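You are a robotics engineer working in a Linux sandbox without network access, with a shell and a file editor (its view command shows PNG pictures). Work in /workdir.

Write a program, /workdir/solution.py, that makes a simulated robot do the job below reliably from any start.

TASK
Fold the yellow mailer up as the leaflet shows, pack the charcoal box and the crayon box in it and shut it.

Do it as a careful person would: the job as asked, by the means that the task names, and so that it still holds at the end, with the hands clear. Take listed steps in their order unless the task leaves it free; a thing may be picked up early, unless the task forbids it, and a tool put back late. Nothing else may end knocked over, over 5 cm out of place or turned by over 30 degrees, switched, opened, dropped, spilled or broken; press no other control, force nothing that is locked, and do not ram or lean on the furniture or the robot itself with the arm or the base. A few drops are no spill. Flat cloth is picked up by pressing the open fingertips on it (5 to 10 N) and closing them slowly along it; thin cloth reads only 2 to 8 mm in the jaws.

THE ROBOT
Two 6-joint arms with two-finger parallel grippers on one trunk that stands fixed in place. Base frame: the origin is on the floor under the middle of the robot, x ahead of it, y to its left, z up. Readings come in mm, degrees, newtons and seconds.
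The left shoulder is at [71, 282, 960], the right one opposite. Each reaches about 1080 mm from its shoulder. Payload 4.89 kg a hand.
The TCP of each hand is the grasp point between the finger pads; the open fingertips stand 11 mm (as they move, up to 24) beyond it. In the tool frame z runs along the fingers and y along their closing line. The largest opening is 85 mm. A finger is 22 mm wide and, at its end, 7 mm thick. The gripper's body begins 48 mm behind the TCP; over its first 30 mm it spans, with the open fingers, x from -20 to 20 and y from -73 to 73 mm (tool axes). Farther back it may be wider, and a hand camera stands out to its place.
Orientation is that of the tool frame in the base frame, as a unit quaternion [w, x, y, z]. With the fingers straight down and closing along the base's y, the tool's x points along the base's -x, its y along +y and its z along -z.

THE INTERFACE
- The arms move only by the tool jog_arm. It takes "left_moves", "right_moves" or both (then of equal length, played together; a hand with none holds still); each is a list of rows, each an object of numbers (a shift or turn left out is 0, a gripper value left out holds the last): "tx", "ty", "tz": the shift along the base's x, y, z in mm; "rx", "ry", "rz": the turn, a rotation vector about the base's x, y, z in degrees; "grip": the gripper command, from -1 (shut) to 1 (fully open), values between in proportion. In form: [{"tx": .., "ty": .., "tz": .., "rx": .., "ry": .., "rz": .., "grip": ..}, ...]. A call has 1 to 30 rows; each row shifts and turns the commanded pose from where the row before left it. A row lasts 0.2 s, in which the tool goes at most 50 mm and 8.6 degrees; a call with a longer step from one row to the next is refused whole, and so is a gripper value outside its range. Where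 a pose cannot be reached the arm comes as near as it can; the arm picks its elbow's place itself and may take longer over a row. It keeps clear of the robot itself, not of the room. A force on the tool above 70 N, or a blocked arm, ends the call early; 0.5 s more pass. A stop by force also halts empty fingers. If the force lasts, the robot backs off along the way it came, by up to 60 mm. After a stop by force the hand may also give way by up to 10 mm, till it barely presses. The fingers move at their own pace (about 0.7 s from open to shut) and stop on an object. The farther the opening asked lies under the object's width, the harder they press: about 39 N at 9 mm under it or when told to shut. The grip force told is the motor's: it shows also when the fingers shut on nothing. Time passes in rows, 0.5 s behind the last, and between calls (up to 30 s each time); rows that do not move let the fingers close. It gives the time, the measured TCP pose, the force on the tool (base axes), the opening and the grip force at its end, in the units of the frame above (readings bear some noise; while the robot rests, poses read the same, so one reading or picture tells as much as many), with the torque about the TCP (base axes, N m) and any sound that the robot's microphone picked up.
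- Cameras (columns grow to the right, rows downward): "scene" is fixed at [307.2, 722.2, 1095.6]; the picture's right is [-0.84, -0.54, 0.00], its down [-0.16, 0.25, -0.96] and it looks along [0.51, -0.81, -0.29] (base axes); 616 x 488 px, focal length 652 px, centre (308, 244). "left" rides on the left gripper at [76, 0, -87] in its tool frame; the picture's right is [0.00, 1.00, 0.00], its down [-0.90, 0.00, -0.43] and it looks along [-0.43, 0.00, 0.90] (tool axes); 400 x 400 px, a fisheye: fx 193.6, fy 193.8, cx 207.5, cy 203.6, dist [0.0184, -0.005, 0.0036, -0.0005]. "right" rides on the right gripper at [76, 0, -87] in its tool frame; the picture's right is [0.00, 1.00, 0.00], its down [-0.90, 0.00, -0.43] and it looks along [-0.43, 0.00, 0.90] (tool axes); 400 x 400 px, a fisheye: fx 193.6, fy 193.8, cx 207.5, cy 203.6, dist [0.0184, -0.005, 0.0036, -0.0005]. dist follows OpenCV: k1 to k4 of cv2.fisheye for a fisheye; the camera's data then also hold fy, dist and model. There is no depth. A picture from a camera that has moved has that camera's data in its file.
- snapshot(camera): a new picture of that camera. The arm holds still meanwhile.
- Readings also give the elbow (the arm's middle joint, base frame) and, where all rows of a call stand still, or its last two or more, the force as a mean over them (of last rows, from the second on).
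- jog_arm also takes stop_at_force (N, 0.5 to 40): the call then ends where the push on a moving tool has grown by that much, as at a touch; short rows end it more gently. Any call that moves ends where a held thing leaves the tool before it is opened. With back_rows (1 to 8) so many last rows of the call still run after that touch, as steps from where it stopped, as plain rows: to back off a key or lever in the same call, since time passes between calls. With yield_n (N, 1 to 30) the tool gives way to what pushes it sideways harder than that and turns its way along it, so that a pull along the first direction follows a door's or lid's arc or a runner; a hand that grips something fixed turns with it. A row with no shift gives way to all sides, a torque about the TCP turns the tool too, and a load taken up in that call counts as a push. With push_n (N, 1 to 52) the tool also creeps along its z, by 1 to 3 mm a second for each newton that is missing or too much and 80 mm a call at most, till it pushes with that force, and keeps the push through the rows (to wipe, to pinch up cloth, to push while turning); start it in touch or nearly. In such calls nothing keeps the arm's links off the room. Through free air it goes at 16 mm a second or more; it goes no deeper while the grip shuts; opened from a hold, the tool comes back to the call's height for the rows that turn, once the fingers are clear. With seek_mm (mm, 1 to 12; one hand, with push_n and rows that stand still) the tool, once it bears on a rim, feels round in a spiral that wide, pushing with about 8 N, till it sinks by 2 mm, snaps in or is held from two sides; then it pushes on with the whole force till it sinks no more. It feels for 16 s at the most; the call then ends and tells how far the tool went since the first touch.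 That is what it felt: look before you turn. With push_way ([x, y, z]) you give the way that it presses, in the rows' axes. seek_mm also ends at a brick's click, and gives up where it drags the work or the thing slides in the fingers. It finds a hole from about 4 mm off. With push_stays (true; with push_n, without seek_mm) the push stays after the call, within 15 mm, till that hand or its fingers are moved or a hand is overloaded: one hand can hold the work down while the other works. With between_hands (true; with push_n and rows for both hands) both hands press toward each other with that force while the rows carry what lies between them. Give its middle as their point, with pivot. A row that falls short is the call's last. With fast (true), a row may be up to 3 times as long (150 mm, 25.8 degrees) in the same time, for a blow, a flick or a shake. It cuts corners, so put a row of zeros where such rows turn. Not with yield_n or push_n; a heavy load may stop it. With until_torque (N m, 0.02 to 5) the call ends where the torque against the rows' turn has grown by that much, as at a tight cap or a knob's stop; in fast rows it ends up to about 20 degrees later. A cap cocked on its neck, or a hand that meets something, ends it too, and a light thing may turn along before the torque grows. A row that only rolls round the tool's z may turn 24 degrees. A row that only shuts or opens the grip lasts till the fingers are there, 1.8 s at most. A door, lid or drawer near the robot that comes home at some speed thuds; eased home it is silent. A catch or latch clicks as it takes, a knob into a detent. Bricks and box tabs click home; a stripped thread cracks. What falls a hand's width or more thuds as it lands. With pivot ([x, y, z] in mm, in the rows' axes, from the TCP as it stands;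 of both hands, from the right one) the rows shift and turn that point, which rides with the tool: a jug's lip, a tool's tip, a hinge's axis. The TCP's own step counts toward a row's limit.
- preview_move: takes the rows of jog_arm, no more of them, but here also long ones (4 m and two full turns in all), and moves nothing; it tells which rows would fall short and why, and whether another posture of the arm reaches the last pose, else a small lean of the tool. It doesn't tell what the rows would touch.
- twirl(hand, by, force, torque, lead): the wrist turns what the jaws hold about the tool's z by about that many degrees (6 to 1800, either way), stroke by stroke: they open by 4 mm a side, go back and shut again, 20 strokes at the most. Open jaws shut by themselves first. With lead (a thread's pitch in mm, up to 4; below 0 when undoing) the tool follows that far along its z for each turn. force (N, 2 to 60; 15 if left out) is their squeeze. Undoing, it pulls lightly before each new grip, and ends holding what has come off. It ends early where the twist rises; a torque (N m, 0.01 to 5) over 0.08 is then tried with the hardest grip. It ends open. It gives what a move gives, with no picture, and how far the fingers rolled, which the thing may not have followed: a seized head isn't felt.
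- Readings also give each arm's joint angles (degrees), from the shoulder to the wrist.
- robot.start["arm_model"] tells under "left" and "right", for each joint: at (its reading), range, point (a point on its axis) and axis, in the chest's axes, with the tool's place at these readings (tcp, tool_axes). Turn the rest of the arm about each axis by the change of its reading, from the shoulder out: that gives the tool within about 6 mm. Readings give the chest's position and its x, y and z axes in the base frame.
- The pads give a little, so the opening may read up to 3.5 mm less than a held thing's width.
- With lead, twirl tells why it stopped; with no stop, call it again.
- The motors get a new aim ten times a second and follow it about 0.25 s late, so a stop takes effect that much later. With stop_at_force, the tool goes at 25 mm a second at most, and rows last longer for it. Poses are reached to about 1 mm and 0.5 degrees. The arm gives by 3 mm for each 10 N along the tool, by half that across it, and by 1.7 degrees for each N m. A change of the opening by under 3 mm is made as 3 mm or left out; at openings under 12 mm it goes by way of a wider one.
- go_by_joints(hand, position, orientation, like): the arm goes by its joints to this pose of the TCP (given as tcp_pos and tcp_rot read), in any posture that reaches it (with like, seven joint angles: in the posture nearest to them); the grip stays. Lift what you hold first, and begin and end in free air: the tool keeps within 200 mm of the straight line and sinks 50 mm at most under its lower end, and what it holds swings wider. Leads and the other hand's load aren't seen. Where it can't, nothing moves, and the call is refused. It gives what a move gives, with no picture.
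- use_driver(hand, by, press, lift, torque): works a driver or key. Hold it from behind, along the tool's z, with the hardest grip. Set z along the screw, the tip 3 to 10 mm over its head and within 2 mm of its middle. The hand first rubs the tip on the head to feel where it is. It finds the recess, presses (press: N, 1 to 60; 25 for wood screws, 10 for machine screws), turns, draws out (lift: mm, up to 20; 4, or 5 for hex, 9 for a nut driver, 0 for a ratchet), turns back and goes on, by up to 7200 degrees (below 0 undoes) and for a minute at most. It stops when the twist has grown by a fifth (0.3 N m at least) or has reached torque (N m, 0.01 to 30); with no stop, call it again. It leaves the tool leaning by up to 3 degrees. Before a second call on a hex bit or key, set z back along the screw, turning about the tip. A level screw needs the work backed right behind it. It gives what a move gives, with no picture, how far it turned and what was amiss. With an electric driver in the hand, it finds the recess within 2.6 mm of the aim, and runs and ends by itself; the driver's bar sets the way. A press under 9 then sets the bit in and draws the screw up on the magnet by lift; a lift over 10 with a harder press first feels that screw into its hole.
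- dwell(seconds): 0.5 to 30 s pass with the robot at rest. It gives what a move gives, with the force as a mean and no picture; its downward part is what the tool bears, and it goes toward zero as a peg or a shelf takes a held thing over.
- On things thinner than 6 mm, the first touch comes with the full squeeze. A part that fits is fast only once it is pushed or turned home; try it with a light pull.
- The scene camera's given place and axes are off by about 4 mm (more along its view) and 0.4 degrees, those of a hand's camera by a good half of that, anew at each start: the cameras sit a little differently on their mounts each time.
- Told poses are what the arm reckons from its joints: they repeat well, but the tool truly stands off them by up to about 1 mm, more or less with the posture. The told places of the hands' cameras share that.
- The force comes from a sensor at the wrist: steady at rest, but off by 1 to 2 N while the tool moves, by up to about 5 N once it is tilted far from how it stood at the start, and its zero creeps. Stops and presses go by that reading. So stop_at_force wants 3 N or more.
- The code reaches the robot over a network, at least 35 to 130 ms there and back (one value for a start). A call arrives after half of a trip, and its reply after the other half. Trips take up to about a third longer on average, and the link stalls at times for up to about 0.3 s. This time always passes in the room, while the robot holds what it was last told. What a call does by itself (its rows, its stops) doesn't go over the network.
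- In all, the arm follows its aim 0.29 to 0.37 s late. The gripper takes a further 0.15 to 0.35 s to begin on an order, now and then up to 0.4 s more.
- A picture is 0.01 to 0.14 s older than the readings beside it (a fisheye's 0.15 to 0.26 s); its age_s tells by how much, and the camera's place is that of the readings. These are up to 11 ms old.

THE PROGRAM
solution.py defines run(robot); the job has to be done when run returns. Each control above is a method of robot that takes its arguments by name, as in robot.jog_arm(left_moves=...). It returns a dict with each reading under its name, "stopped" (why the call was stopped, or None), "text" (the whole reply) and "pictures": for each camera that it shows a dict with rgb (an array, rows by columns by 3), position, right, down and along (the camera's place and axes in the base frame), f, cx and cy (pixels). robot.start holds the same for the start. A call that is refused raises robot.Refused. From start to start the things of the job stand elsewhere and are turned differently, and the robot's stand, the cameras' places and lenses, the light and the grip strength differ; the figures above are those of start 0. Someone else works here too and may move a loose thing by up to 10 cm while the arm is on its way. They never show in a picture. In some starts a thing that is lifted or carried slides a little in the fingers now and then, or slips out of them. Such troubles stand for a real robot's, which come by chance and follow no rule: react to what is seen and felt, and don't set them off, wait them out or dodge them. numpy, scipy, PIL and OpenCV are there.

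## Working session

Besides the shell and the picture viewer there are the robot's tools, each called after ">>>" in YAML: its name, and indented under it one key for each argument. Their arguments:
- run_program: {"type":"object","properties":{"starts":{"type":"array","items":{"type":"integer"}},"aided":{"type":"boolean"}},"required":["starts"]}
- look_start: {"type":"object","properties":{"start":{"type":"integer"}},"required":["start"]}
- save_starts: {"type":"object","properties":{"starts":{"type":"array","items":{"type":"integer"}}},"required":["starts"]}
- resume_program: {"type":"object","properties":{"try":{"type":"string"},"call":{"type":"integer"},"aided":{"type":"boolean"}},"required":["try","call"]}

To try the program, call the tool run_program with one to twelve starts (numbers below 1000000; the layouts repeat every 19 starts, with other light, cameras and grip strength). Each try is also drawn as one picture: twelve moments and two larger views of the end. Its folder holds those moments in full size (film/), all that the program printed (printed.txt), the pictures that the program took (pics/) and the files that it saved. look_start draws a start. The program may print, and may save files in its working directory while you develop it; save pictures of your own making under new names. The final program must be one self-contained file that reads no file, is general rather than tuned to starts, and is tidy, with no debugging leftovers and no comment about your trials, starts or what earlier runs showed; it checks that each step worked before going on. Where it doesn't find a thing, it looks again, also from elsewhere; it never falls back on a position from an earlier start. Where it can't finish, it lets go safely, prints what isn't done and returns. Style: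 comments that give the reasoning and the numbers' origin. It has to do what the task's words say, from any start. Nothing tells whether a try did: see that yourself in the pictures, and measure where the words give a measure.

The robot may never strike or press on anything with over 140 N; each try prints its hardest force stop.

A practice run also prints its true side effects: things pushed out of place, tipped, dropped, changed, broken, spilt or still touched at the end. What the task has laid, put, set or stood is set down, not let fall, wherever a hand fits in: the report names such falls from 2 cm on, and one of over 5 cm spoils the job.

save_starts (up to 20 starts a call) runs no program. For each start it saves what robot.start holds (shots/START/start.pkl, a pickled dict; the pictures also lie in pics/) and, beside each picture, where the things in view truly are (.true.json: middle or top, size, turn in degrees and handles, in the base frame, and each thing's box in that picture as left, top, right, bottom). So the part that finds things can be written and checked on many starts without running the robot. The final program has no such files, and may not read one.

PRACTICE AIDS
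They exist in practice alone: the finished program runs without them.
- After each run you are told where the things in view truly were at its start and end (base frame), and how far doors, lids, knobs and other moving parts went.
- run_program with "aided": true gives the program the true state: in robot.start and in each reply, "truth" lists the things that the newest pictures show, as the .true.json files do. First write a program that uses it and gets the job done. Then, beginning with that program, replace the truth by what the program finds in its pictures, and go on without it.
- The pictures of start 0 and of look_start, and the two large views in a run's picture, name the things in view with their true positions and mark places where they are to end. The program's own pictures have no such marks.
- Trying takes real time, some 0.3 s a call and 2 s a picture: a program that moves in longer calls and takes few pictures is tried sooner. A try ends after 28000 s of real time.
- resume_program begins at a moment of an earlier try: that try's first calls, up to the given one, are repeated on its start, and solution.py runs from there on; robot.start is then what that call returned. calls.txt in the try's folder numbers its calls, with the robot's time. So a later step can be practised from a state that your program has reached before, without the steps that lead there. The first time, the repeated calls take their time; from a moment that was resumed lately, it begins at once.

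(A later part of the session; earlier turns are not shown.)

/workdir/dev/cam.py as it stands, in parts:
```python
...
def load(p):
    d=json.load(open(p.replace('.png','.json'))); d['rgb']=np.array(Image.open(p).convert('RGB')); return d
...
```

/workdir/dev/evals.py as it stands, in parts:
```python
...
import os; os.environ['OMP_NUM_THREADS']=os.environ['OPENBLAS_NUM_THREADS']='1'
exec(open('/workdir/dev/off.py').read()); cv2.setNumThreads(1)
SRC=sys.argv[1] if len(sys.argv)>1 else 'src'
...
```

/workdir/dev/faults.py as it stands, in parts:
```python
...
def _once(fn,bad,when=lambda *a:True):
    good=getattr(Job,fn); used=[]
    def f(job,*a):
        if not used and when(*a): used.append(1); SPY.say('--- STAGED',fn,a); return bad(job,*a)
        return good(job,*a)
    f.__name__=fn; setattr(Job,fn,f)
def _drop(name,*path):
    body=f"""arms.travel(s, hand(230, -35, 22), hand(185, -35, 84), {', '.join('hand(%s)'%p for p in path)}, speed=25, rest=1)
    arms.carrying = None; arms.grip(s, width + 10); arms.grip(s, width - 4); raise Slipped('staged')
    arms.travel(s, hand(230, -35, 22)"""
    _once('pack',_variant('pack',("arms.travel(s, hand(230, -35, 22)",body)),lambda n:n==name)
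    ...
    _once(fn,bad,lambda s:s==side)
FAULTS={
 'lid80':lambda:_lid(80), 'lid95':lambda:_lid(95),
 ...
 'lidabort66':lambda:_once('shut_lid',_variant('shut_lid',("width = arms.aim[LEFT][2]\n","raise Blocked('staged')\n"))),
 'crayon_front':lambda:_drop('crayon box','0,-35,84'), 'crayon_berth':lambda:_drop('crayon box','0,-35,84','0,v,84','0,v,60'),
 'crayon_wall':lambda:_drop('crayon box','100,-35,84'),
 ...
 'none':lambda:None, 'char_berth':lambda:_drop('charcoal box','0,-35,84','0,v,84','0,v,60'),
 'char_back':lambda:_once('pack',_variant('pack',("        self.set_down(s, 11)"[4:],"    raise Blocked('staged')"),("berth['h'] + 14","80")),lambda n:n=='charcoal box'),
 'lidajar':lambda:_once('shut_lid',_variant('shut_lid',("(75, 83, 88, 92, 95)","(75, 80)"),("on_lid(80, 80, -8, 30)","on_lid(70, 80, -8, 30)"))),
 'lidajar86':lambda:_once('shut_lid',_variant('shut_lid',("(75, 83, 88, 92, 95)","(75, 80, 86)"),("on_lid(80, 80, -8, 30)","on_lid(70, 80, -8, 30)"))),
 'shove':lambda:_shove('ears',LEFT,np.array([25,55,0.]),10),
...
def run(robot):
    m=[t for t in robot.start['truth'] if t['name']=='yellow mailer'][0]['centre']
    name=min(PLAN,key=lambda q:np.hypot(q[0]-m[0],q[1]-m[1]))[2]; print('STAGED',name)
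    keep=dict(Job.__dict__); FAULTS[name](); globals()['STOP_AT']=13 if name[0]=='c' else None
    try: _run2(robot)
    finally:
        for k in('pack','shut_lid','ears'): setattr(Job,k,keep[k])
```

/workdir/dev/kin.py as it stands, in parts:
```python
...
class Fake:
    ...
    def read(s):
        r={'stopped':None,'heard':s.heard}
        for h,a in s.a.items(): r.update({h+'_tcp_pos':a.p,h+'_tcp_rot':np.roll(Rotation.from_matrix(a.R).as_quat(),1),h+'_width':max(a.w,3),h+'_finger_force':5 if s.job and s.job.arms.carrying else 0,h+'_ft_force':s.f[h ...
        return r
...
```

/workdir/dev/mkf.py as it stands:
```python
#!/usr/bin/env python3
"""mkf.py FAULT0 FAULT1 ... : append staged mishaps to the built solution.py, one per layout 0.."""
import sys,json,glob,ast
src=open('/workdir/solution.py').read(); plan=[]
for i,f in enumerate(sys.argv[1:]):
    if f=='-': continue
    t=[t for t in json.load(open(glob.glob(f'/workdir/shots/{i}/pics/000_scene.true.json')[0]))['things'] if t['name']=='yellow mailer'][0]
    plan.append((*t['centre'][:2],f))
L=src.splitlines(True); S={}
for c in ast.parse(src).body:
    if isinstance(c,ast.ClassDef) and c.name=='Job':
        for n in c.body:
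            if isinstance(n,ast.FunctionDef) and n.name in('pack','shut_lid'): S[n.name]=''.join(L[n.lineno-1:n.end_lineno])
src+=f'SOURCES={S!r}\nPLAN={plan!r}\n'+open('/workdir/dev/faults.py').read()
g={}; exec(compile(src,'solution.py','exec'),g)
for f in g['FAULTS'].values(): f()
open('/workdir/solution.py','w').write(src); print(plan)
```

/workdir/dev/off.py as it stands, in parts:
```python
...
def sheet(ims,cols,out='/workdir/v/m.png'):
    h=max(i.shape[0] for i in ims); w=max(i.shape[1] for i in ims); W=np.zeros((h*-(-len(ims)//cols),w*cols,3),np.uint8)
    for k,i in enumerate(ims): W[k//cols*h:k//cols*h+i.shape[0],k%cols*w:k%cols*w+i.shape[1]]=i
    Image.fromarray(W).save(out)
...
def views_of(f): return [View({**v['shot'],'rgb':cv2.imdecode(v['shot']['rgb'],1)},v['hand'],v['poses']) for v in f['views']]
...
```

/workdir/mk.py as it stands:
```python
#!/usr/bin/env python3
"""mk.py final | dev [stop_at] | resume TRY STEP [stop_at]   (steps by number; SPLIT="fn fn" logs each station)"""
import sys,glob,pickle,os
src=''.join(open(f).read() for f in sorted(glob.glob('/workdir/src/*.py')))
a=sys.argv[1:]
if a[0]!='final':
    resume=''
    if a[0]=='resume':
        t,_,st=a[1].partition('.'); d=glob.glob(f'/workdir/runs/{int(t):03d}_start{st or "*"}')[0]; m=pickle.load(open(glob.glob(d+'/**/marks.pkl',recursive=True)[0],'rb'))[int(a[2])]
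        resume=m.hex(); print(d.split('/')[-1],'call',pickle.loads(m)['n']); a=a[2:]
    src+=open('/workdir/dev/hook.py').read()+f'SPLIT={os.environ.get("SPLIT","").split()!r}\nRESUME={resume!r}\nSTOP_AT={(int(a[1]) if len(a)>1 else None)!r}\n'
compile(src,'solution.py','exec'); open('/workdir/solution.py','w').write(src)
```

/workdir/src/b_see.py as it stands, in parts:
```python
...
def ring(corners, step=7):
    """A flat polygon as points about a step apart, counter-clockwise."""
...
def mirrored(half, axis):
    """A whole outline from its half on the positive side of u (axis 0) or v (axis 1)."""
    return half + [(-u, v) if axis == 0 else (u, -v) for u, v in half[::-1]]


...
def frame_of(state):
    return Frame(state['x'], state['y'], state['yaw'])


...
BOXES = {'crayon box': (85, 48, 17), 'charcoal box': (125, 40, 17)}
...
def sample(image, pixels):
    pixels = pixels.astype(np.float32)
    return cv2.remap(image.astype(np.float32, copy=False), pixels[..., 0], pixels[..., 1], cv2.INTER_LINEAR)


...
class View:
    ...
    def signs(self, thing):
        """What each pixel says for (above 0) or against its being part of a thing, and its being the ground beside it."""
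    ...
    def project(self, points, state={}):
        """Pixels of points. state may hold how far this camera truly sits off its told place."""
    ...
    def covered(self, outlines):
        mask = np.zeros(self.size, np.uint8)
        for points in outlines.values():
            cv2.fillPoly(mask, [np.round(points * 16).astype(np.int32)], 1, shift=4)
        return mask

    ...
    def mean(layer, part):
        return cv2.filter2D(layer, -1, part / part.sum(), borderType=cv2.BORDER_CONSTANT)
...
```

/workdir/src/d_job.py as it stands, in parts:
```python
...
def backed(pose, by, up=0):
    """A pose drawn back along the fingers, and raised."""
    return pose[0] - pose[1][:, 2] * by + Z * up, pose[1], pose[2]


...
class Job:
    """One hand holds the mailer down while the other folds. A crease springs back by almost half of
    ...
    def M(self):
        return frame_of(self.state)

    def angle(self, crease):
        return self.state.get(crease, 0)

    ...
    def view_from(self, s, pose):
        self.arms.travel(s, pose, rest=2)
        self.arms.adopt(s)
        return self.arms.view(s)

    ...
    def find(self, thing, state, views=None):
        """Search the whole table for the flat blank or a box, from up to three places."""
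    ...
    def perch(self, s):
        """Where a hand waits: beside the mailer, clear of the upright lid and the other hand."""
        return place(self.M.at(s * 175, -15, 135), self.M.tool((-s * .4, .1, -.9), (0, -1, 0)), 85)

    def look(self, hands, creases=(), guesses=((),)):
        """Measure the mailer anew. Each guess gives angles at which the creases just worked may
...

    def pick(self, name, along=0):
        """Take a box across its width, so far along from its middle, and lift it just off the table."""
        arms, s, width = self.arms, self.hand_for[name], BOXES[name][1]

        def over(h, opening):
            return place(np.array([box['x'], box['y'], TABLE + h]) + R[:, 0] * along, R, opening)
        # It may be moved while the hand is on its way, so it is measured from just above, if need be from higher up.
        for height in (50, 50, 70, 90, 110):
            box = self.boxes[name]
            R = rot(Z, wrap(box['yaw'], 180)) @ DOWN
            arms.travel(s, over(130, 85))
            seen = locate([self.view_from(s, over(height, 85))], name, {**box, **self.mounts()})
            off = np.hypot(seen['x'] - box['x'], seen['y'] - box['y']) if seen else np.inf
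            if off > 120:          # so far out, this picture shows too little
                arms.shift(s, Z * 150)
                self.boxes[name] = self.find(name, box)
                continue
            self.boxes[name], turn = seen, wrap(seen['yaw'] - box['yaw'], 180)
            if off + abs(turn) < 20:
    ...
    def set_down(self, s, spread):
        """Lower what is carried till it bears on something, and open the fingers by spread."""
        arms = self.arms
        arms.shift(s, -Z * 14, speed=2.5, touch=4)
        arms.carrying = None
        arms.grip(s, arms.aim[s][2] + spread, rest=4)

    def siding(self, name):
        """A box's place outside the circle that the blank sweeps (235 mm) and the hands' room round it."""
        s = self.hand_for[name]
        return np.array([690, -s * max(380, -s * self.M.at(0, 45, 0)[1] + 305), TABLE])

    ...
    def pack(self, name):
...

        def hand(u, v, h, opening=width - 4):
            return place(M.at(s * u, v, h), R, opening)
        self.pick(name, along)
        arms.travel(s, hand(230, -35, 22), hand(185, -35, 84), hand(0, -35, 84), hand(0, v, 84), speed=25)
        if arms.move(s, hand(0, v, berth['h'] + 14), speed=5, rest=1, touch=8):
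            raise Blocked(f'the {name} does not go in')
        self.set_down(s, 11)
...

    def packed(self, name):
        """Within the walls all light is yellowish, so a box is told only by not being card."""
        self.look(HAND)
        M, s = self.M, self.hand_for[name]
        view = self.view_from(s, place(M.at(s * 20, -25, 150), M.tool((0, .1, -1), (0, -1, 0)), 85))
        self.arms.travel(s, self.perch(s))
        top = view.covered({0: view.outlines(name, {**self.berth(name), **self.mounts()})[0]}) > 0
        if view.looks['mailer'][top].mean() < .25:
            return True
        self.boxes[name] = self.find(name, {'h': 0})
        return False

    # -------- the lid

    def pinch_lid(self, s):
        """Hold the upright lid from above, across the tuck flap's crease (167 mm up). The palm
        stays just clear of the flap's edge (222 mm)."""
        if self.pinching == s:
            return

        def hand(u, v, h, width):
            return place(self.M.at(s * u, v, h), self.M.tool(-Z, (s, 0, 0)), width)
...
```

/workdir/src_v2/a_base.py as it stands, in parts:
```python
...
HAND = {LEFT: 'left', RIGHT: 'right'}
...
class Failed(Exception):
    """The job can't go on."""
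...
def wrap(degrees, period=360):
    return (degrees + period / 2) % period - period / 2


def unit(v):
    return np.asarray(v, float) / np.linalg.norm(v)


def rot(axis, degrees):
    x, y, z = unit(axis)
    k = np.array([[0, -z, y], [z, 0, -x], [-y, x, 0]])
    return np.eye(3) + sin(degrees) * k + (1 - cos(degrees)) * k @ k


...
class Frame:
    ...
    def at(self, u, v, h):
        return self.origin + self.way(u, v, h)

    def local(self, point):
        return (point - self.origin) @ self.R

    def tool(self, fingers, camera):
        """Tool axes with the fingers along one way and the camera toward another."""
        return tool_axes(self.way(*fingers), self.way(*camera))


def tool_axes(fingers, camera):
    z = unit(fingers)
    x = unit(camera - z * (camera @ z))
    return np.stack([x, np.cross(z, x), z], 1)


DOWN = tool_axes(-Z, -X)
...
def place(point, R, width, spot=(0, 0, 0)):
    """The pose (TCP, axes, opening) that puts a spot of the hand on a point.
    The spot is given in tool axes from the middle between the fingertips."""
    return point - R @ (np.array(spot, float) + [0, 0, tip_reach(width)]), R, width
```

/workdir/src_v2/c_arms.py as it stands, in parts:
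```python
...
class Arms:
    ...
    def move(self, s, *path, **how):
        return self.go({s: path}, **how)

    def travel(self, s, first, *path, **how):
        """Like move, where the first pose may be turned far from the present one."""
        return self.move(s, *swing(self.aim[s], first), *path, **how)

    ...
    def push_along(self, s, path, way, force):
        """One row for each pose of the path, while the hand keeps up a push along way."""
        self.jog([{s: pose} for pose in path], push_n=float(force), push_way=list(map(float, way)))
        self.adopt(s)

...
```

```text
truly, at the end (base frame, mm): yellow mailer middle [650.0, 2.0, 741.0], turned -90.0 degrees; charcoal box middle [662.0, 3.0, 768.0], turned -92.0 degrees; yellow mailer inside top [654.0, 2.0, 743.0], turned -90.0 degrees; crayon box middle [653.0, 3.0, 751.0], turned -180.0 degrees; yellow mailer right lid wing middle [706.0, -100.0, 855.0], turned to 3.5 degrees (shut 90.0, open 0.0); yellow mailer left lid wing middle [706.0, 104.0, 855.0], turned to 0.1 degrees (shut 90.0, open 0.0); yellow mailer right wall top middle [651.0, -86.0, 803.0], turned to 80.2 degrees (shut 90.0, open 0.0); yellow mailer left wall top middle [650.0, 89.0, 803.0], turned to 81.6 degrees (shut 90.0, open 0.0); yellow mailer right outer wall middle [651.0, -89.0, 772.0], turned to 89.6 degrees (shut 90.0, open 0.0); yellow mailer left outer wall middle [649.0, 93.0, 772.0], turned to 89.6 degrees (shut 90.0, open 0.0); yellow mailer right inner wall middle [651.0, -82.0, 774.0], turned to 99.0 degrees (shut 90.0, open 0.0); yellow mailer left inner wall middle [650.0, 86.0, 774.0], turned to 97.6 degrees (shut 90.0, open 0.0); yellow mailer lid middle [707.0, 2.0, 855.0], turned to -0.7 degrees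 (shut 90.0, open 0.0); yellow mailer tuck flap middle [709.0, 2.0, 934.0], turned to 0.1 degrees (shut 90.0, open 0.0); yellow mailer front wall middle [596.0, 1.0, 772.0], turned to 89.3 degrees (shut 90.0, open 0.0); yellow mailer back wall middle [705.0, 2.0, 772.0], turned to 89.0 degrees (shut 90.0, open 0.0)
truly, parts that move: yellow mailer left front ear turns from 90 (shut) to 0 (open) degrees: -0 at the start, -8.5 to 153.1 on the way, 89.5 at the end; yellow mailer right lid wing turns from 90 (shut) to 0 (open) degrees: 0 at the start, -18.7 to 50.2 on the way, 3.5 at the end; yellow mailer front wall turns from 90 (shut) to 0 (open) degrees: 0 at the start, 0 to 139 on the way, 89.3 at the end; yellow mailer right back ear turns from 90 (shut) to 0 (open) degrees: 0 at the start, -10.8 to 152.7 on the way, 89.5 at the end; yellow mailer left wall top turns from 90 (shut) to 0 (open) degrees: 0 at the start, -1.1 to 85.8 on the way, 81.6 at the end; yellow mailer left outer wall turns from 90 (shut) to 0 (open) degrees: -0 at the start, -0 to 92 on the way, 89.6 at the end; yellow mailer left inner wall turns from 90 (shut) to 0 (open) degrees: 0 at the start, 0 to 110.3 on the way, 97.6 at the end; yellow mailer lid turns from 90 (shut) to 0 (open) degrees: -0 at the start, -4.2 to 4.6 on the way, -0.7 at the end
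STAGED char_front
While trying to pack the charcoal box: staged
calls 309 real 770s step 13 again {}

start 9: the program ran to its end; ended at 860 s after 374 calls; force stops 0; side effects: none; picture: runs/049_start9/film.png
truly, at the start (base frame, mm): yellow mailer middle [691.0, 82.0, 741.0], turned -127.0 degrees; charcoal box middle [671.0, 371.0, 748.0], turned -43.0 degrees; yellow mailer inside top [694.0, 79.0, 743.0], turned -127.0 degrees; crayon box middle [781.0, -293.0, 748.0], turned 105.0 degrees; yellow mailer right inner wall middle [578.0, -69.0, 741.0], turned to 0.0 degrees (shut 90.0, open 0.0); yellow mailer right wall top middle [598.0, -43.0, 741.0], turned to 0.0 degrees (shut 90.0, open 0.0); yellow mailer left front ear middle [691.0, 221.0, 741.0], turned to -0.0 degrees (shut 90.0, open 0.0); yellow mailer front wall middle [624.0, 132.0, 741.0], turned to 0.0 degrees (shut 90.0, open 0.0); yellow mailer right outer wall middle [618.0, -16.0, 741.0], turned to -0.0 degrees (shut 90.0, open 0.0); yellow mailer right back ear middle [691.0, -57.0, 741.0], turned to 0.0 degrees (shut 90.0, open 0.0); yellow mailer right front ear middle [558.0, 43.0, 741.0], turned to -0.0 degrees (shut 90.0, open 0.0); yellow mailer left outer wall middle [764.0, 179.0, 741.0], turned to -0.0 degrees (shut 90.0, open 0.0); yellow mailer left wall top middle [784.0, 206.0, 741.0], turned to 0.0 degrees (shut 90.0, open 0.0); yellow mailer left inner wall middle [804.0, 233.0, 741.0], turned to 0.0 degrees (shut 90.0, open 0.0); yellow mailer right lid wing middle [764.0, -100.0, 741.0], turned to 0.0 degrees (shut 90.0, open 0.0); yellow mailer back wall middle [759.0, 31.0, 741.0], turned to -0.0 degrees (shut 90.0, open 0.0)
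truly, at the end (base frame, mm): yellow mailer right wall top middle [656.0, -87.0, 803.0], turned to 80.2 degrees (shut 90.0, open 0.0); yellow mailer left wall top middle [655.0, 88.0, 803.0], turned to 84.1 degrees (shut 90.0, open 0.0); yellow mailer right outer wall middle [656.0, -90.0, 772.0], turned to 89.6 degrees (shut 90.0, open 0.0); yellow mailer left outer wall middle [655.0, 92.0, 772.0], turned to 89.6 degrees (shut 90.0, open 0.0); yellow mailer right inner wall middle [656.0, -83.0, 774.0], turned to 99.0 degrees (shut 90.0, open 0.0); yellow mailer left inner wall middle [655.0, 85.0, 773.0], turned to 95.2 degrees (shut 90.0, open 0.0); yellow mailer lid middle [656.0, 1.0, 800.0], turned to 91.3 degrees (shut 90.0, open 0.0); yellow mailer front wall middle [601.0, 0.0, 772.0], turned to 89.2 degrees (shut 90.0, open 0.0)
truly, parts that move: yellow mailer right inner wall turns from 90 (shut) to 0 (open) degrees: 0 at the start, 0 to 107.7 on the way, 99 at the end; yellow mailer right wall top turns from 90 (shut) to 0 (open) degrees: 0 at the start, -1.1 to 98.9 on the way, 80.2 at the end; yellow mailer left front ear turns from 90 (shut) to 0 (open) degrees: -0 at the start, -9.9 to 151.3 on the way, 89.5 at the end; yellow mailer front wall turns from 90 (shut) to 0 (open) degrees: 0 at the start, 0 to 139.7 on the way, 89.2 at the end; yellow mailer right outer wall turns from 90 (shut) to 0 (open) degrees: -0 at the start, -0 to 90.4 on the way, 89.6 at the end; yellow mailer right back ear turns from 90 (shut) to 0 (open) degrees: 0 at the start, -10.8 to 151.7 on the way, 89.5 at the end; yellow mailer right front ear turns from 90 (shut) to 0 (open) degrees: -0 at the start, -9.9 to 148.6 on the way, 89.5 at the end; yellow mailer left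 outer wall turns from 90 (shut) to 0 (open) degrees: -0 at the start, -0 to 91.6 on the way, 89.6 at the end
STAGED none
The mailer is folded, packed and shut.
calls 374 real 1019s step 15 again {}

start 10: the program ran to its end; ended at 699 s after 311 calls; force stops 0; side effects: charcoal box was let fall 3 cm into its place; picture: runs/049_start10/film.png
truly, at the start (base frame, mm): yellow mailer middle [772.0, -80.0, 741.0], turned -11.0 degrees; charcoal box middle [688.0, 325.0, 748.0], turned 42.0 degrees; yellow mailer inside top [773.0, -76.0, 743.0], turned -11.0 degrees; crayon box middle [755.0, -303.0, 748.0], turned 160.0 degrees; yellow mailer left lid wing middle [705.0, 105.0, 741.0], turned to 0.0 degrees (shut 90.0, open 0.0); yellow mailer tuck flap middle [821.0, 162.0, 741.0], turned to -0.0 degrees (shut 90.0, open 0.0); yellow mailer left front ear middle [647.0, -139.0, 741.0], turned to -0.0 degrees (shut 90.0, open 0.0); yellow mailer front wall middle [755.0, -162.0, 741.0], turned to 0.0 degrees (shut 90.0, open 0.0); yellow mailer lid middle [805.0, 84.0, 741.0], turned to -0.0 degrees (shut 90.0, open 0.0); yellow mailer left back ear middle [679.0, 24.0, 741.0], turned to 0.0 degrees (shut 90.0, open 0.0); yellow mailer right front ear middle [865.0, -183.0, 741.0], turned to -0.0 degrees (shut 90.0, open 0.0); yellow mailer left outer wall middle [653.0, -56.0, 741.0], turned to -0.0 degrees (shut 90.0, open 0.0); yellow mailer left wall top middle [620.0, -49.0, 741.0], turned to 0.0 degrees (shut 90.0, open 0.0); yellow mailer back wall middle [789.0, 3.0, 741.0], turned to -0.0 degrees (shut 90.0, open 0.0); yellow mailer left inner wall middle [587.0, -43.0, 741.0], turned to 0.0 degrees (shut 90.0, open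 0.0); yellow mailer right lid wing middle [905.0, 64.0, 741.0], turned to 0.0 degrees (shut 90.0, open 0.0)
truly, at the end (base frame, mm): yellow mailer middle [653.0, -4.0, 741.0], turned -87.0 degrees; charcoal box middle [618.0, 54.0, 800.0], turned -86.0 degrees; yellow mailer inside top [657.0, -3.0, 743.0], turned -87.0 degrees; crayon box middle [657.0, -2.0, 751.0], turned -177.0 degrees; yellow mailer right lid wing middle [713.0, -103.0, 855.0], turned to 3.7 degrees (shut 90.0, open 0.0); yellow mailer left lid wing middle [704.0, 101.0, 855.0], turned to 0.1 degrees (shut 90.0, open 0.0); yellow mailer right wall top middle [657.0, -91.0, 803.0], turned to 80.9 degrees (shut 90.0, open 0.0); yellow mailer left wall top middle [648.0, 84.0, 803.0], turned to 80.6 degrees (shut 90.0, open 0.0); yellow mailer right outer wall middle [658.0, -95.0, 772.0], turned to 89.6 degrees (shut 90.0, open 0.0); yellow mailer left outer wall middle [648.0, 87.0, 772.0], turned to 89.6 degrees (shut 90.0, open 0.0); yellow mailer right inner wall middle [657.0, -88.0, 774.0], turned to 98.3 degrees (shut 90.0, open 0.0); yellow mailer left inner wall middle [649.0, 80.0, 774.0], turned to 98.6 degrees (shut 90.0, open 0.0); yellow mailer left back ear middle [679.0, 85.0, 771.0], turned to 89.5 degrees (shut 90.0, open 0.0); yellow mailer lid middle [710.0, -1.0, 855.0], turned to -0.8 degrees (shut 90.0, open 0.0); yellow mailer tuck flap middle [712.0, -1.0, 934.0], turned to 0.1 degrees (shut 90.0, open 0.0); yellow mailer front wall middle [599.0, -6.0, 772.0], turned to 89.3 degrees (shut 90.0, open 0.0)
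truly, parts that move: yellow mailer left lid wing turns from 90 (shut) to 0 (open) degrees: 0 at the start, 0 to 0.1 on the way, 0.1 at the end; yellow mailer tuck flap turns from 90 (shut) to 0 (open) degrees: -0 at the start, -0 to 0.1 on the way, 0.1 at the end; yellow mailer left front ear turns from 90 (shut) to 0 (open) degrees: -0 at the start, -8 to 152.4 on the way, 89.5 at the end; yellow mailer front wall turns from 90 (shut) to 0 (open) degrees: 0 at the start, 0 to 138.7 on the way, 89.3 at the end; yellow mailer lid turns from 90 (shut) to 0 (open) degrees: -0 at the start, -4.7 to 3.4 on the way, -0.8 at the end; yellow mailer left back ear turns from 90 (shut) to 0 (open) degrees: 0 at the start, -0.8 to 154.3 on the way, 89.5 at the end; yellow mailer right front ear turns from 90 (shut) to 0 (open) degrees: -0 at the start, -8 to 149.8 on the way, 89.5 at the end; yellow mailer left outer wall turns from 90 (shut) to 0 (open) degrees: -0 at the start, -0 to 91.5 on the way, 89.6 at the end
STAGED char_wall
While trying to pack the charcoal box: staged
calls 311 real 800s step 13 again {}

start 11: the program ran to its end; ended at 864 s after 364 calls; force stops 0; side effects: none; picture: runs/049_start11/film.png
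truly, at the start (base frame, mm): yellow mailer middle [665.0, -51.0, 741.0], turned -70.0 degrees; charcoal box middle [684.0, 391.0, 748.0], turned 33.0 degrees; yellow mailer inside top [669.0, -49.0, 743.0], turned -70.0 degrees; crayon box middle [652.0, -408.0, 748.0], turned 57.0 degrees; yellow mailer right front ear middle [626.0, -184.0, 741.0], turned to -0.0 degrees (shut 90.0, open 0.0); yellow mailer left inner wall middle [600.0, 126.0, 741.0], turned to 0.0 degrees (shut 90.0, open 0.0); yellow mailer left back ear middle [705.0, 83.0, 741.0], turned to 0.0 degrees (shut 90.0, open 0.0); yellow mailer left lid wing middle [787.0, 103.0, 741.0], turned to 0.0 degrees (shut 90.0, open 0.0); yellow mailer left wall top middle [611.0, 95.0, 741.0], turned to 0.0 degrees (shut 90.0, open 0.0); yellow mailer front wall middle [587.0, -80.0, 741.0], turned to 0.0 degrees (shut 90.0, open 0.0); yellow mailer left outer wall middle [623.0, 63.0, 741.0], turned to -0.0 degrees (shut 90.0, open 0.0); yellow mailer right outer wall middle [708.0, -164.0, 741.0], turned to -0.0 degrees (shut 90.0, open 0.0); yellow mailer right wall top middle [720.0, -196.0, 741.0], turned to 0.0 degrees (shut 90.0, open 0.0); yellow mailer right inner wall middle [731.0, -227.0, 741.0], turned to 0.0 degrees (shut 90.0, open 0.0); yellow mailer lid middle [822.0, 8.0, 741.0], turned to -0.0 degrees (shut 90.0, open 0.0); yellow mailer back wall middle [745.0, -21.0, 741.0], turned to -0.0 degrees (shut 90.0, open 0.0)
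truly, at the end (base frame, mm): yellow mailer right wall top middle [664.0, -88.0, 803.0], turned to 79.8 degrees (shut 90.0, open 0.0); yellow mailer left wall top middle [659.0, 88.0, 803.0], turned to 83.3 degrees (shut 90.0, open 0.0); yellow mailer right outer wall middle [664.0, -91.0, 772.0], turned to 89.6 degrees (shut 90.0, open 0.0); yellow mailer left outer wall middle [659.0, 91.0, 772.0], turned to 89.6 degrees (shut 90.0, open 0.0); yellow mailer right inner wall middle [664.0, -84.0, 774.0], turned to 99.4 degrees (shut 90.0, open 0.0); yellow mailer right lid wing middle [665.0, -76.0, 778.0], turned to 98.1 degrees (shut 90.0, open 0.0); yellow mailer left inner wall middle [659.0, 84.0, 773.0], turned to 96.0 degrees (shut 90.0, open 0.0); yellow mailer lid middle [662.0, 0.0, 800.0], turned to 91.3 degrees (shut 90.0, open 0.0); yellow mailer front wall middle [607.0, -2.0, 772.0], turned to 89.2 degrees (shut 90.0, open 0.0); leaflet middle [1061.0, -12.0, 873.0], turned -100.0 degrees
truly, parts that move: yellow mailer right front ear turns from 90 (shut) to 0 (open) degrees: -0 at the start, -10.2 to 150.5 on the way, 89.5 at the end; yellow mailer left inner wall turns from 90 (shut) to 0 (open) degrees: 0 at the start, 0 to 110.5 on the way, 96 at the end; yellow mailer left back ear turns from 90 (shut) to 0 (open) degrees: 0 at the start, -0.9 to 155.3 on the way, 89.5 at the end; yellow mailer left lid wing turns from 90 (shut) to 0 (open) degrees: 0 at the start, 0 to 165.7 on the way, 96.2 at the end; yellow mailer left wall top turns from 90 (shut) to 0 (open) degrees: 0 at the start, -0.7 to 84.7 on the way, 83.3 at the end; yellow mailer front wall turns from 90 (shut) to 0 (open) degrees: 0 at the start, 0 to 139.8 on the way, 89.2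 at the end; yellow mailer left outer wall turns from 90 (shut) to 0 (open) degrees: -0 at the start, -0 to 91.5 on the way, 89.6 at the end; yellow mailer right outer wall turns from 90 (shut) to 0 (open) degrees: -0 at the start, -0 to 90.4 on the way, 89.6 at the end
STAGED none
The mailer is folded, packed and shut.
calls 364 real 1030s step 15 again {}
```

```bash
cd /workdir && for r in 1 4; do echo "== $r"; sed -n '/===== 1 /,/===== 2 /p' runs/049_start$r/log.txt | cut -c1-130 | grep -v "view_from\|survey"| head -26; done; grep "LID" runs/049_*/log.txt; grep -h SEARCH runs/049_*/log.txt | sort -k3 -n | head -8
```

```text
== 1
===== 1 put the charcoal box aside 16
17 pick L 
   SEARCH charco 2.24 792 332
   FIT charco 0.94 790.7,330.4,244.1 err -1.3,1.4,0.1
20 pick L 
21 pick L 
22 pick L w39.6/8N ch=790,330,749,64
23 pick L w39.6/8N ch=790,330,766,64
24 put_aside L ch=749,353,748,38 STOP stopped in row 7 (left hand): the held thing left the tool; the commanded pose is now the 
--- SETBACK stopped in row 7 (left hand): the held thing left the tool; the commanded pose is now the measured one
25 withdraw L 
26 withdraw L 
27 withdraw R 
28 withdraw R 
29 parked snap 
   SEARCH charco 2.64 744 356
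   FIT charco 0.98 747.3,354.6,218.4 err -1.7,1.6,0.4
--- AGAIN put the charcoal box aside
30 pick L 
   SEARCH charco 1.25 628 584
   FIT charco 0.15 649.1,580.7,261.3 err -107.9,167.7,42.3
33 pick L 
   SEARCH charco 2.42 756 420
   FIT charco 0.91 755.2,420.9,220.4 err -1.8,7.9,1.4
38 pick L 
   SEARCH charco 2.29 756 416
== 4
===== 1 put the charcoal box aside 16
17 pick L 
   SEARCH charco 2.11 712 336
   FIT charco 1.00 713.4,335.2,172.3 err -0.6,0.2,-0.7
20 pick L lid=0
21 pick L 
22 pick L w39.7/9N ch=713,334,749,-8
23 pick L w39.7/9N ch=714,334,765,-8
24 put_aside L ch=697,368,748,-2 STOP stopped in row 6 (left hand): the held thing left the tool; the commanded pose is now the 
--- SETBACK stopped in row 6 (left hand): the held thing left the tool; the commanded pose is now the measured one
25 withdraw L 
26 withdraw L 
27 withdraw R 
28 withdraw R 
29 parked snap 
   SEARCH charco 2.43 696 372
   FIT charco 0.99 694.7,366.6,178.1 err -2.3,-1.4,0.1
===== 2 lay the blank square 29
runs/049_start0/log.txt:   LID [-214, 81, 130, 60, 0, 0]
runs/049_start0/log.txt:   LID [-698, -465, -258, -87, 0, 0]
runs/049_start1/log.txt:   LID [-498, -312, -146, -12, 0, 0]
runs/049_start11/log.txt:   LID [-667, -403, -219, -60, 0, 0]
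runs/049_start2/log.txt:   LID [-582, -313, -149, -17, 0, 0]
runs/049_start3/log.txt:   LID [-902, -428, -255, -80, 0, 24]
runs/049_start9/log.txt:   LID [-527, -388, -206, -50, 0, 0]
   SEARCH crayon 1.00 608 -368
   SEARCH crayon 1.00 616 -376
   SEARCH charco 1.25 628 584
   SEARCH crayon 1.37 748 -248
   SEARCH charco 1.85 864 268
   SEARCH charco 1.93 864 268
   SEARCH crayon 1.93 776 -360
   SEARCH charco 1.95 692 380
```

```bash
cd /workdir && cat > /tmp/a.py <<'E'
import os
exec(open('/workdir/dev/off.py').read())
ims=[]
for r in range(12):
  for f in pickle.load(open(f'/workdir/runs/049_start{r}/extra.pkl','rb')):
    if f['what']!='packed': continue
    v=views_of(f)[0]; M=frame_of(f['after']); c=v.project(M.at(0,0,40),f['after']).astype(int)
    cut=lambda im:cv2.resize(im[c[1]-75:c[1]+65,c[0]-105:c[0]+105],None,fx=1,fy=1)
    a=cut(v.shot['rgb']).copy(); cv2.putText(a,f"{r} {f['thing'][:2]}",(2,12),0,.45,(255,255,255),1)
    ims+=[a,cut((np.stack([v.red,v.looks['charcoal box'],v.looks['mailer']],-1)*255).astype(np.uint8))]
sheet(ims,8)
E
python3 /tmp/a.py
```

```text
(no output)
```

View /workdir/v/m.png

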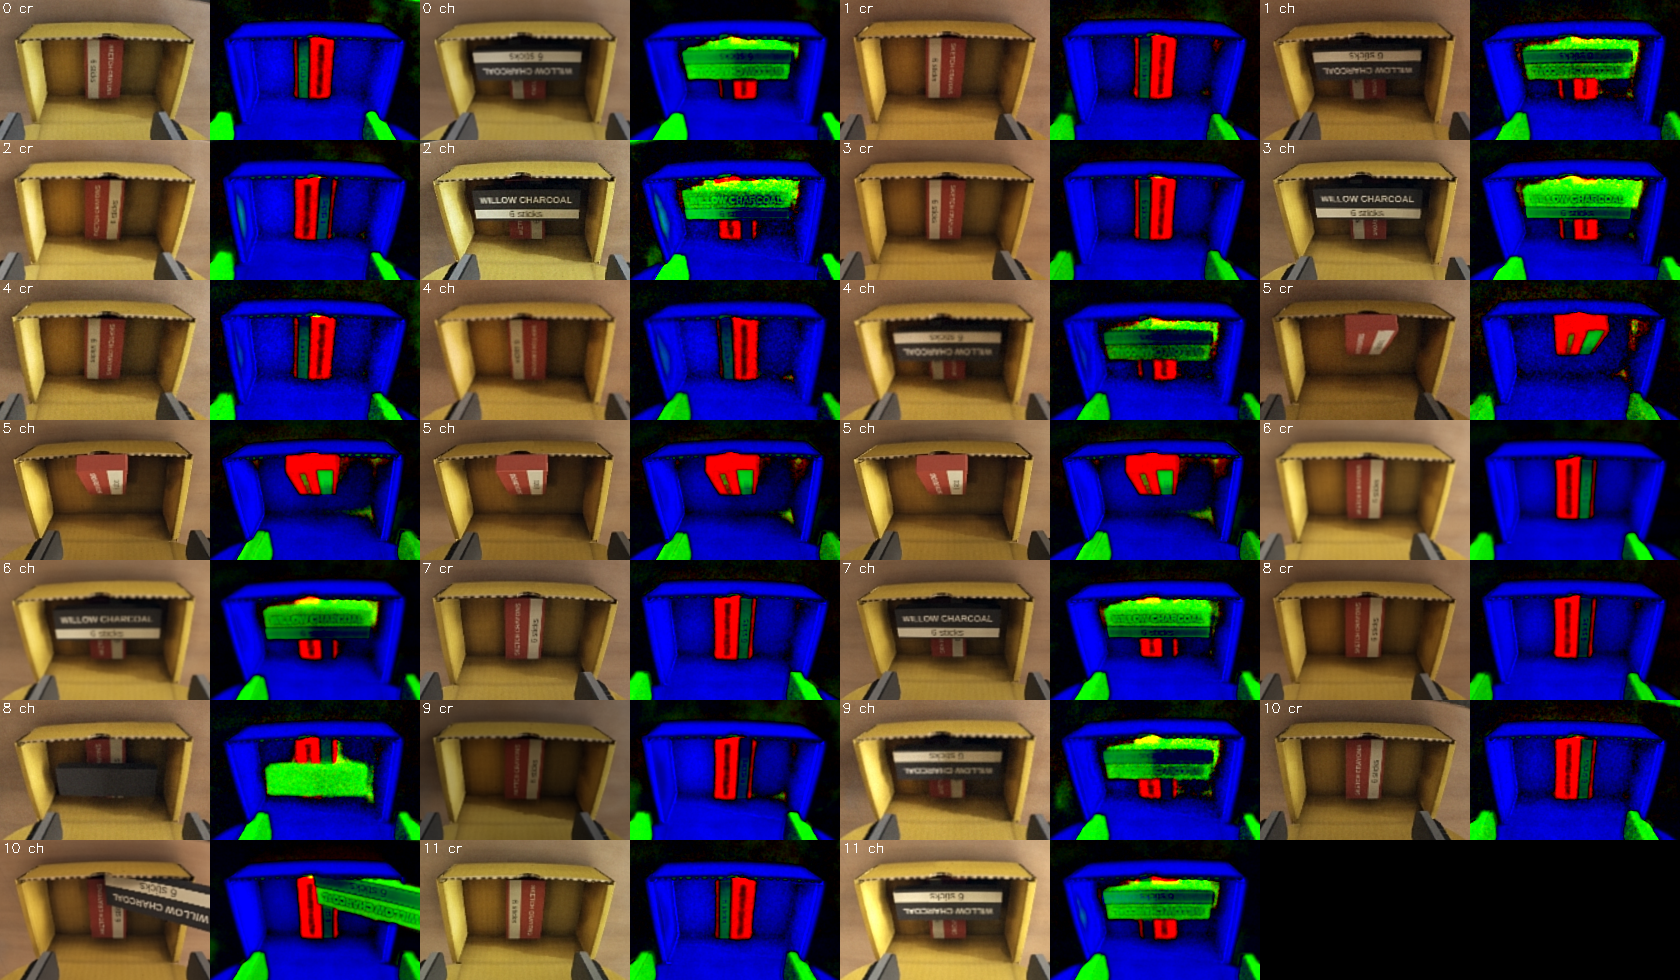

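```bash
cd /workdir && cat > /tmp/a.py <<'E'
import os
exec(open('/workdir/dev/off.py').read())
for r in range(12):
  o=[]
  for f in pickle.load(open(f'/workdir/runs/049_start{r}/extra.pkl','rb')):
    if f['what']!='packed': continue
    v=views_of(f)[0]; st=f['after']; M=frame_of(st); name=f['thing']
    rim=v.project(ring(mirrored([(85,-60),(85,54)],0))@M.R.T+M.at(0,0,64),st); inside=v.covered({0:rim})>0
    alike=(v.signs(name)[0]>0)&v.free; g3=(v.looks[name]>.25)&v.free
    o.append('%s in %.2f rim %.3f'%(name[:2],alike[inside].mean(),sample(alike,rim[None]).mean())+(' (g3 %.2f %.3f)'%(g3[inside].mean(),sample(g3,rim[None]).mean()) if name[1]=='h' else ' [as ch %.2f %.2f]'%((v.looks['charcoal box']>.5)[inside].mean(),(v.looks['charcoal box']>.25)[inside].mean())))
  print(r,' | '.join(o))
E
python3 /tmp/a.py
```

```text
0 cr in 0.10 rim 0.000 [as ch 0.01 0.04] | ch in 0.17 rim 0.000 (g3 0.24 0.000)
1 cr in 0.11 rim 0.000 [as ch 0.00 0.03] | ch in 0.11 rim 0.000 (g3 0.24 0.000)
2 cr in 0.09 rim 0.000 [as ch 0.01 0.03] | ch in 0.16 rim 0.000 (g3 0.26 0.006)
3 cr in 0.11 rim 0.000 [as ch 0.01 0.02] | ch in 0.20 rim 0.000 (g3 0.28 0.000)
4 cr in 0.10 rim 0.000 [as ch 0.01 0.03] | ch in 0.00 rim 0.000 (g3 0.01 0.000) | ch in 0.06 rim 0.000 (g3 0.18 0.000)
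5 cr in 0.11 rim 0.000 [as ch 0.02 0.04] | ch in 0.02 rim 0.000 (g3 0.04 0.000) | ch in 0.02 rim 0.000 (g3 0.04 0.000) | ch in 0.02 rim 0.000 (g3 0.04 0.000)
6 cr in 0.10 rim 0.000 [as ch 0.01 0.04] | ch in 0.13 rim 0.000 (g3 0.24 0.000)
7 cr in 0.11 rim 0.000 [as ch 0.01 0.04] | ch in 0.17 rim 0.000 (g3 0.26 0.000)
8 cr in 0.10 rim 0.000 [as ch 0.01 0.01] | ch in 0.25 rim 0.000 (g3 0.29 0.000)
9 cr in 0.10 rim 0.000 [as ch 0.01 0.01] | ch in 0.15 rim 0.000 (g3 0.24 0.000)
10 cr in 0.11 rim 0.000 [as ch 0.01 0.04] | ch in 0.10 rim 0.059 (g3 0.18 0.085)
11 cr in 0.10 rim 0.000 [as ch 0.01 0.04] | ch in 0.18 rim 0.000 (g3 0.26 0.000)
```

```bash
cd /workdir && python3 - <<'E'
p='src/d_job.py'; s=open(p).read()
s=s.replace('''    def pick(self, name, along=0):
''','''    def draw_clear(self, name):
        """The upright hand reaches 840 mm from its shoulder, and needs 75 mm beside the mailer's walls.
        A box that lies elsewhere is slid toward its siding, under the shut fingertips."""
        arms, s, box = self.arms, self.hand_for[name], self.boxes[name]
        spot = frame_of(box).origin
        room = max(abs(self.M.local(spot)[:2]) - (92, 55)) if self.angle('back wall') else np.inf
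        if room < 20:
            raise Failed(f"the {name} has fallen across the mailer's walls")
        if room < 75 or np.hypot(spot[0] - 71, spot[1] + s * 282) > 840:
            way = unit(self.siding(name) - spot)
            path = [place(spot + way * by + Z * (BOXES[name][2] + 8), tool_axes(-Z - way * .6, -X), 0)
                    for by in np.maximum(range(-60, 101, 10), 0)]
            arms.travel(s, backed(path[0], 130), path[0])
            arms.push_along(s, path, -Z, 8)
            arms.move(s, backed(arms.aim[s], 60, 80))
            box['x'], box['y'], _ = spot + way * 100

    def pick(self, name, along=0):
''')
s=s.replace('''            box = self.boxes[name]
            R = rot(Z, wrap(box['yaw'], 180)) @ DOWN
''','''            self.draw_clear(name)
            box = self.boxes[name]
            R = rot(Z, wrap(box['yaw'], 180)) @ DOWN
''')
s=s.replace('''        def hand(u, v, h, opening=width - 4):
            return place(M.at(s * u, v, h), R, opening)
        self.pick(name, along)
        arms.travel(s, hand(230, -35, 22), hand(185, -35, 84), hand(0, -35, 84), hand(0, v, 84), speed=25)
''','''        def hand(u, v, h, opening=width - 4):
            return place(M.at(s * u, v, h), R, opening)
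        self.pick(name, along)
        lane = v - 11              # the hand passes the lid's wings, and the box is within the front wall
        arms.travel(s, hand(230, lane, 22), hand(185, lane, 84), hand(0, lane, 84), hand(0, v, 84), speed=25)
''')
s=s.replace('''        self.set_down(s, 11)
''','''        self.set_down(s, 11)
        self.boxes[name] = berth
''')
a=s.index('    def packed('); b=s.index('    # -------- the lid')
s=s[:a]+'''    def packed(self, name):
        """From above, a box's print fills a seventh of the opening or more, though all light is yellowish
        there. One that was not set down in its berth may also lie across the walls' tops."""
        self.look(HAND)
        M, s = self.M, self.hand_for[name]
        view = self.view_from(s, place(M.at(s * 20, -25, 150), M.tool((0, .1, -1), (0, -1, 0)), 85))
        self.arms.travel(s, self.perch(s))
        rim = view.project(M.at(0, 0, 64) + ring(mirrored([(85, -60), (85, 54)], 0)) @ M.R.T, self.state)
        alike = (view.looks[name] > .25) & view.free
        within, across = alike[view.covered({'opening': rim}) > 0].mean(), sample(alike, rim[None]).mean()
        if within > .07 and (self.boxes[name]['h'] > 0 or across < .04):
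            return True
        self.boxes[name] = self.find(name, {'h': 0})
        return False

'''+s[b:]
open(p,'w').write(s)

p='dev/faults.py'; s=open(p).read()
s=s.replace('hand(230, -35, 22), hand(185, -35, 84)','hand(230, lane, 22), hand(185, lane, 84)').replace('hand(230, -35, 22)','hand(230, lane, 22)').replace(",-35,84'",",lane,84'")
s=s.replace("FAULTS={","""def _far(name,by):
    good=Job.park
    def bad(job,n):
        a=job.arms; s=job.hand_for[n]; spot=frame_of(job.boxes[n]).origin
        path=[place(spot+X*b+Z*25,tool_axes(-Z+X*.6,-X),0) for b in np.maximum(range(-60,by+1,10),0)]
        a.travel(s,backed(path[0],130),path[0]); a.push_along(s,path,-Z,8); a.move(s,backed(a.aim[s],90,60)); good(job,n)
    _once('park',bad,lambda n:n==name)
FAULTS={
 'far_crayon':lambda:_far('crayon box',100), 'far_char':lambda:_far('charcoal box',100),
 'crayon_near':lambda:_drop('crayon box','122,lane,84'), 'crayon_near2':lambda:_drop('crayon box','150,lane,84'), 'crayon_side':lambda:_drop('crayon box','40,lane,84'),
 'char_near':lambda:_drop('charcoal box','160,lane,84'), 'char_lean':lambda:_drop('charcoal box','120,lane,84'),""")
s=s.replace("13 if name[0]=='c' else None","2 if name[:3]=='far' else None").replace("('pack','shut_lid','ears')","('pack','shut_lid','ears','park')")
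open(p,'w').write(s)
E
./mk.py dev && python3 dev/mkf.py far_crayon crayon_near far_char crayon_near2 crayon_side crayon_front char_near char_lean char_front crayon_wall char_wall char_back >/dev/null; sed -n '/===== 0 /,/===== 1 /p' $(grep -l "SEARCH crayon 1.00" runs/049_*/log.txt) | grep "SEARCH\|FIT"
```

```text
   SEARCH crayon 2.10 692 -296
   FIT crayon 0.92 692.8,-294.2,8.3 err -0.2,1.8,0.3
   SEARCH crayon 2.21 692 -380
   FIT crayon 0.92 690.9,-377.9,359.9 err -0.1,2.1,-0.1
   SEARCH crayon 2.45 780 -288
   FIT crayon 0.96 781.7,-293.3,284.9 err 0.7,-0.3,-0.1
   SEARCH crayon 2.60 688 -380
   FIT crayon 0.92 690.0,-379.6,-0.3 err -0.0,0.4,-0.3
```

```bash
cd /workdir && grep -A7 "SEARCH crayon 1.[03]" runs/049_*/log.txt | grep "SEARCH\|FIT" | cut -c6-110
```

```text
049_start2/log.txt:   SEARCH crayon 1.00 616 -376
049_start2/log.txt-   FIT crayon 0.00 650.0,-378.0,90.0 err -126.0,-21.0,89.0
049_start2/log.txt-   SEARCH crayon 2.67 772 -360
049_start7/log.txt:   SEARCH crayon 1.37 748 -248
049_start7/log.txt-   FIT crayon 0.94 753.1,-251.4,293.5 err 24.1,31.6,-6.5
049_start7/log.txt-   SEARCH crayon 2.76 724 -284
049_start9/log.txt:   SEARCH crayon 1.00 608 -368
049_start9/log.txt-   FIT crayon 0.10 609.2,-322.0,8.2 err -174.8,68.0,8.2
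049_start9/log.txt-   SEARCH crayon 2.88 788 -392
```

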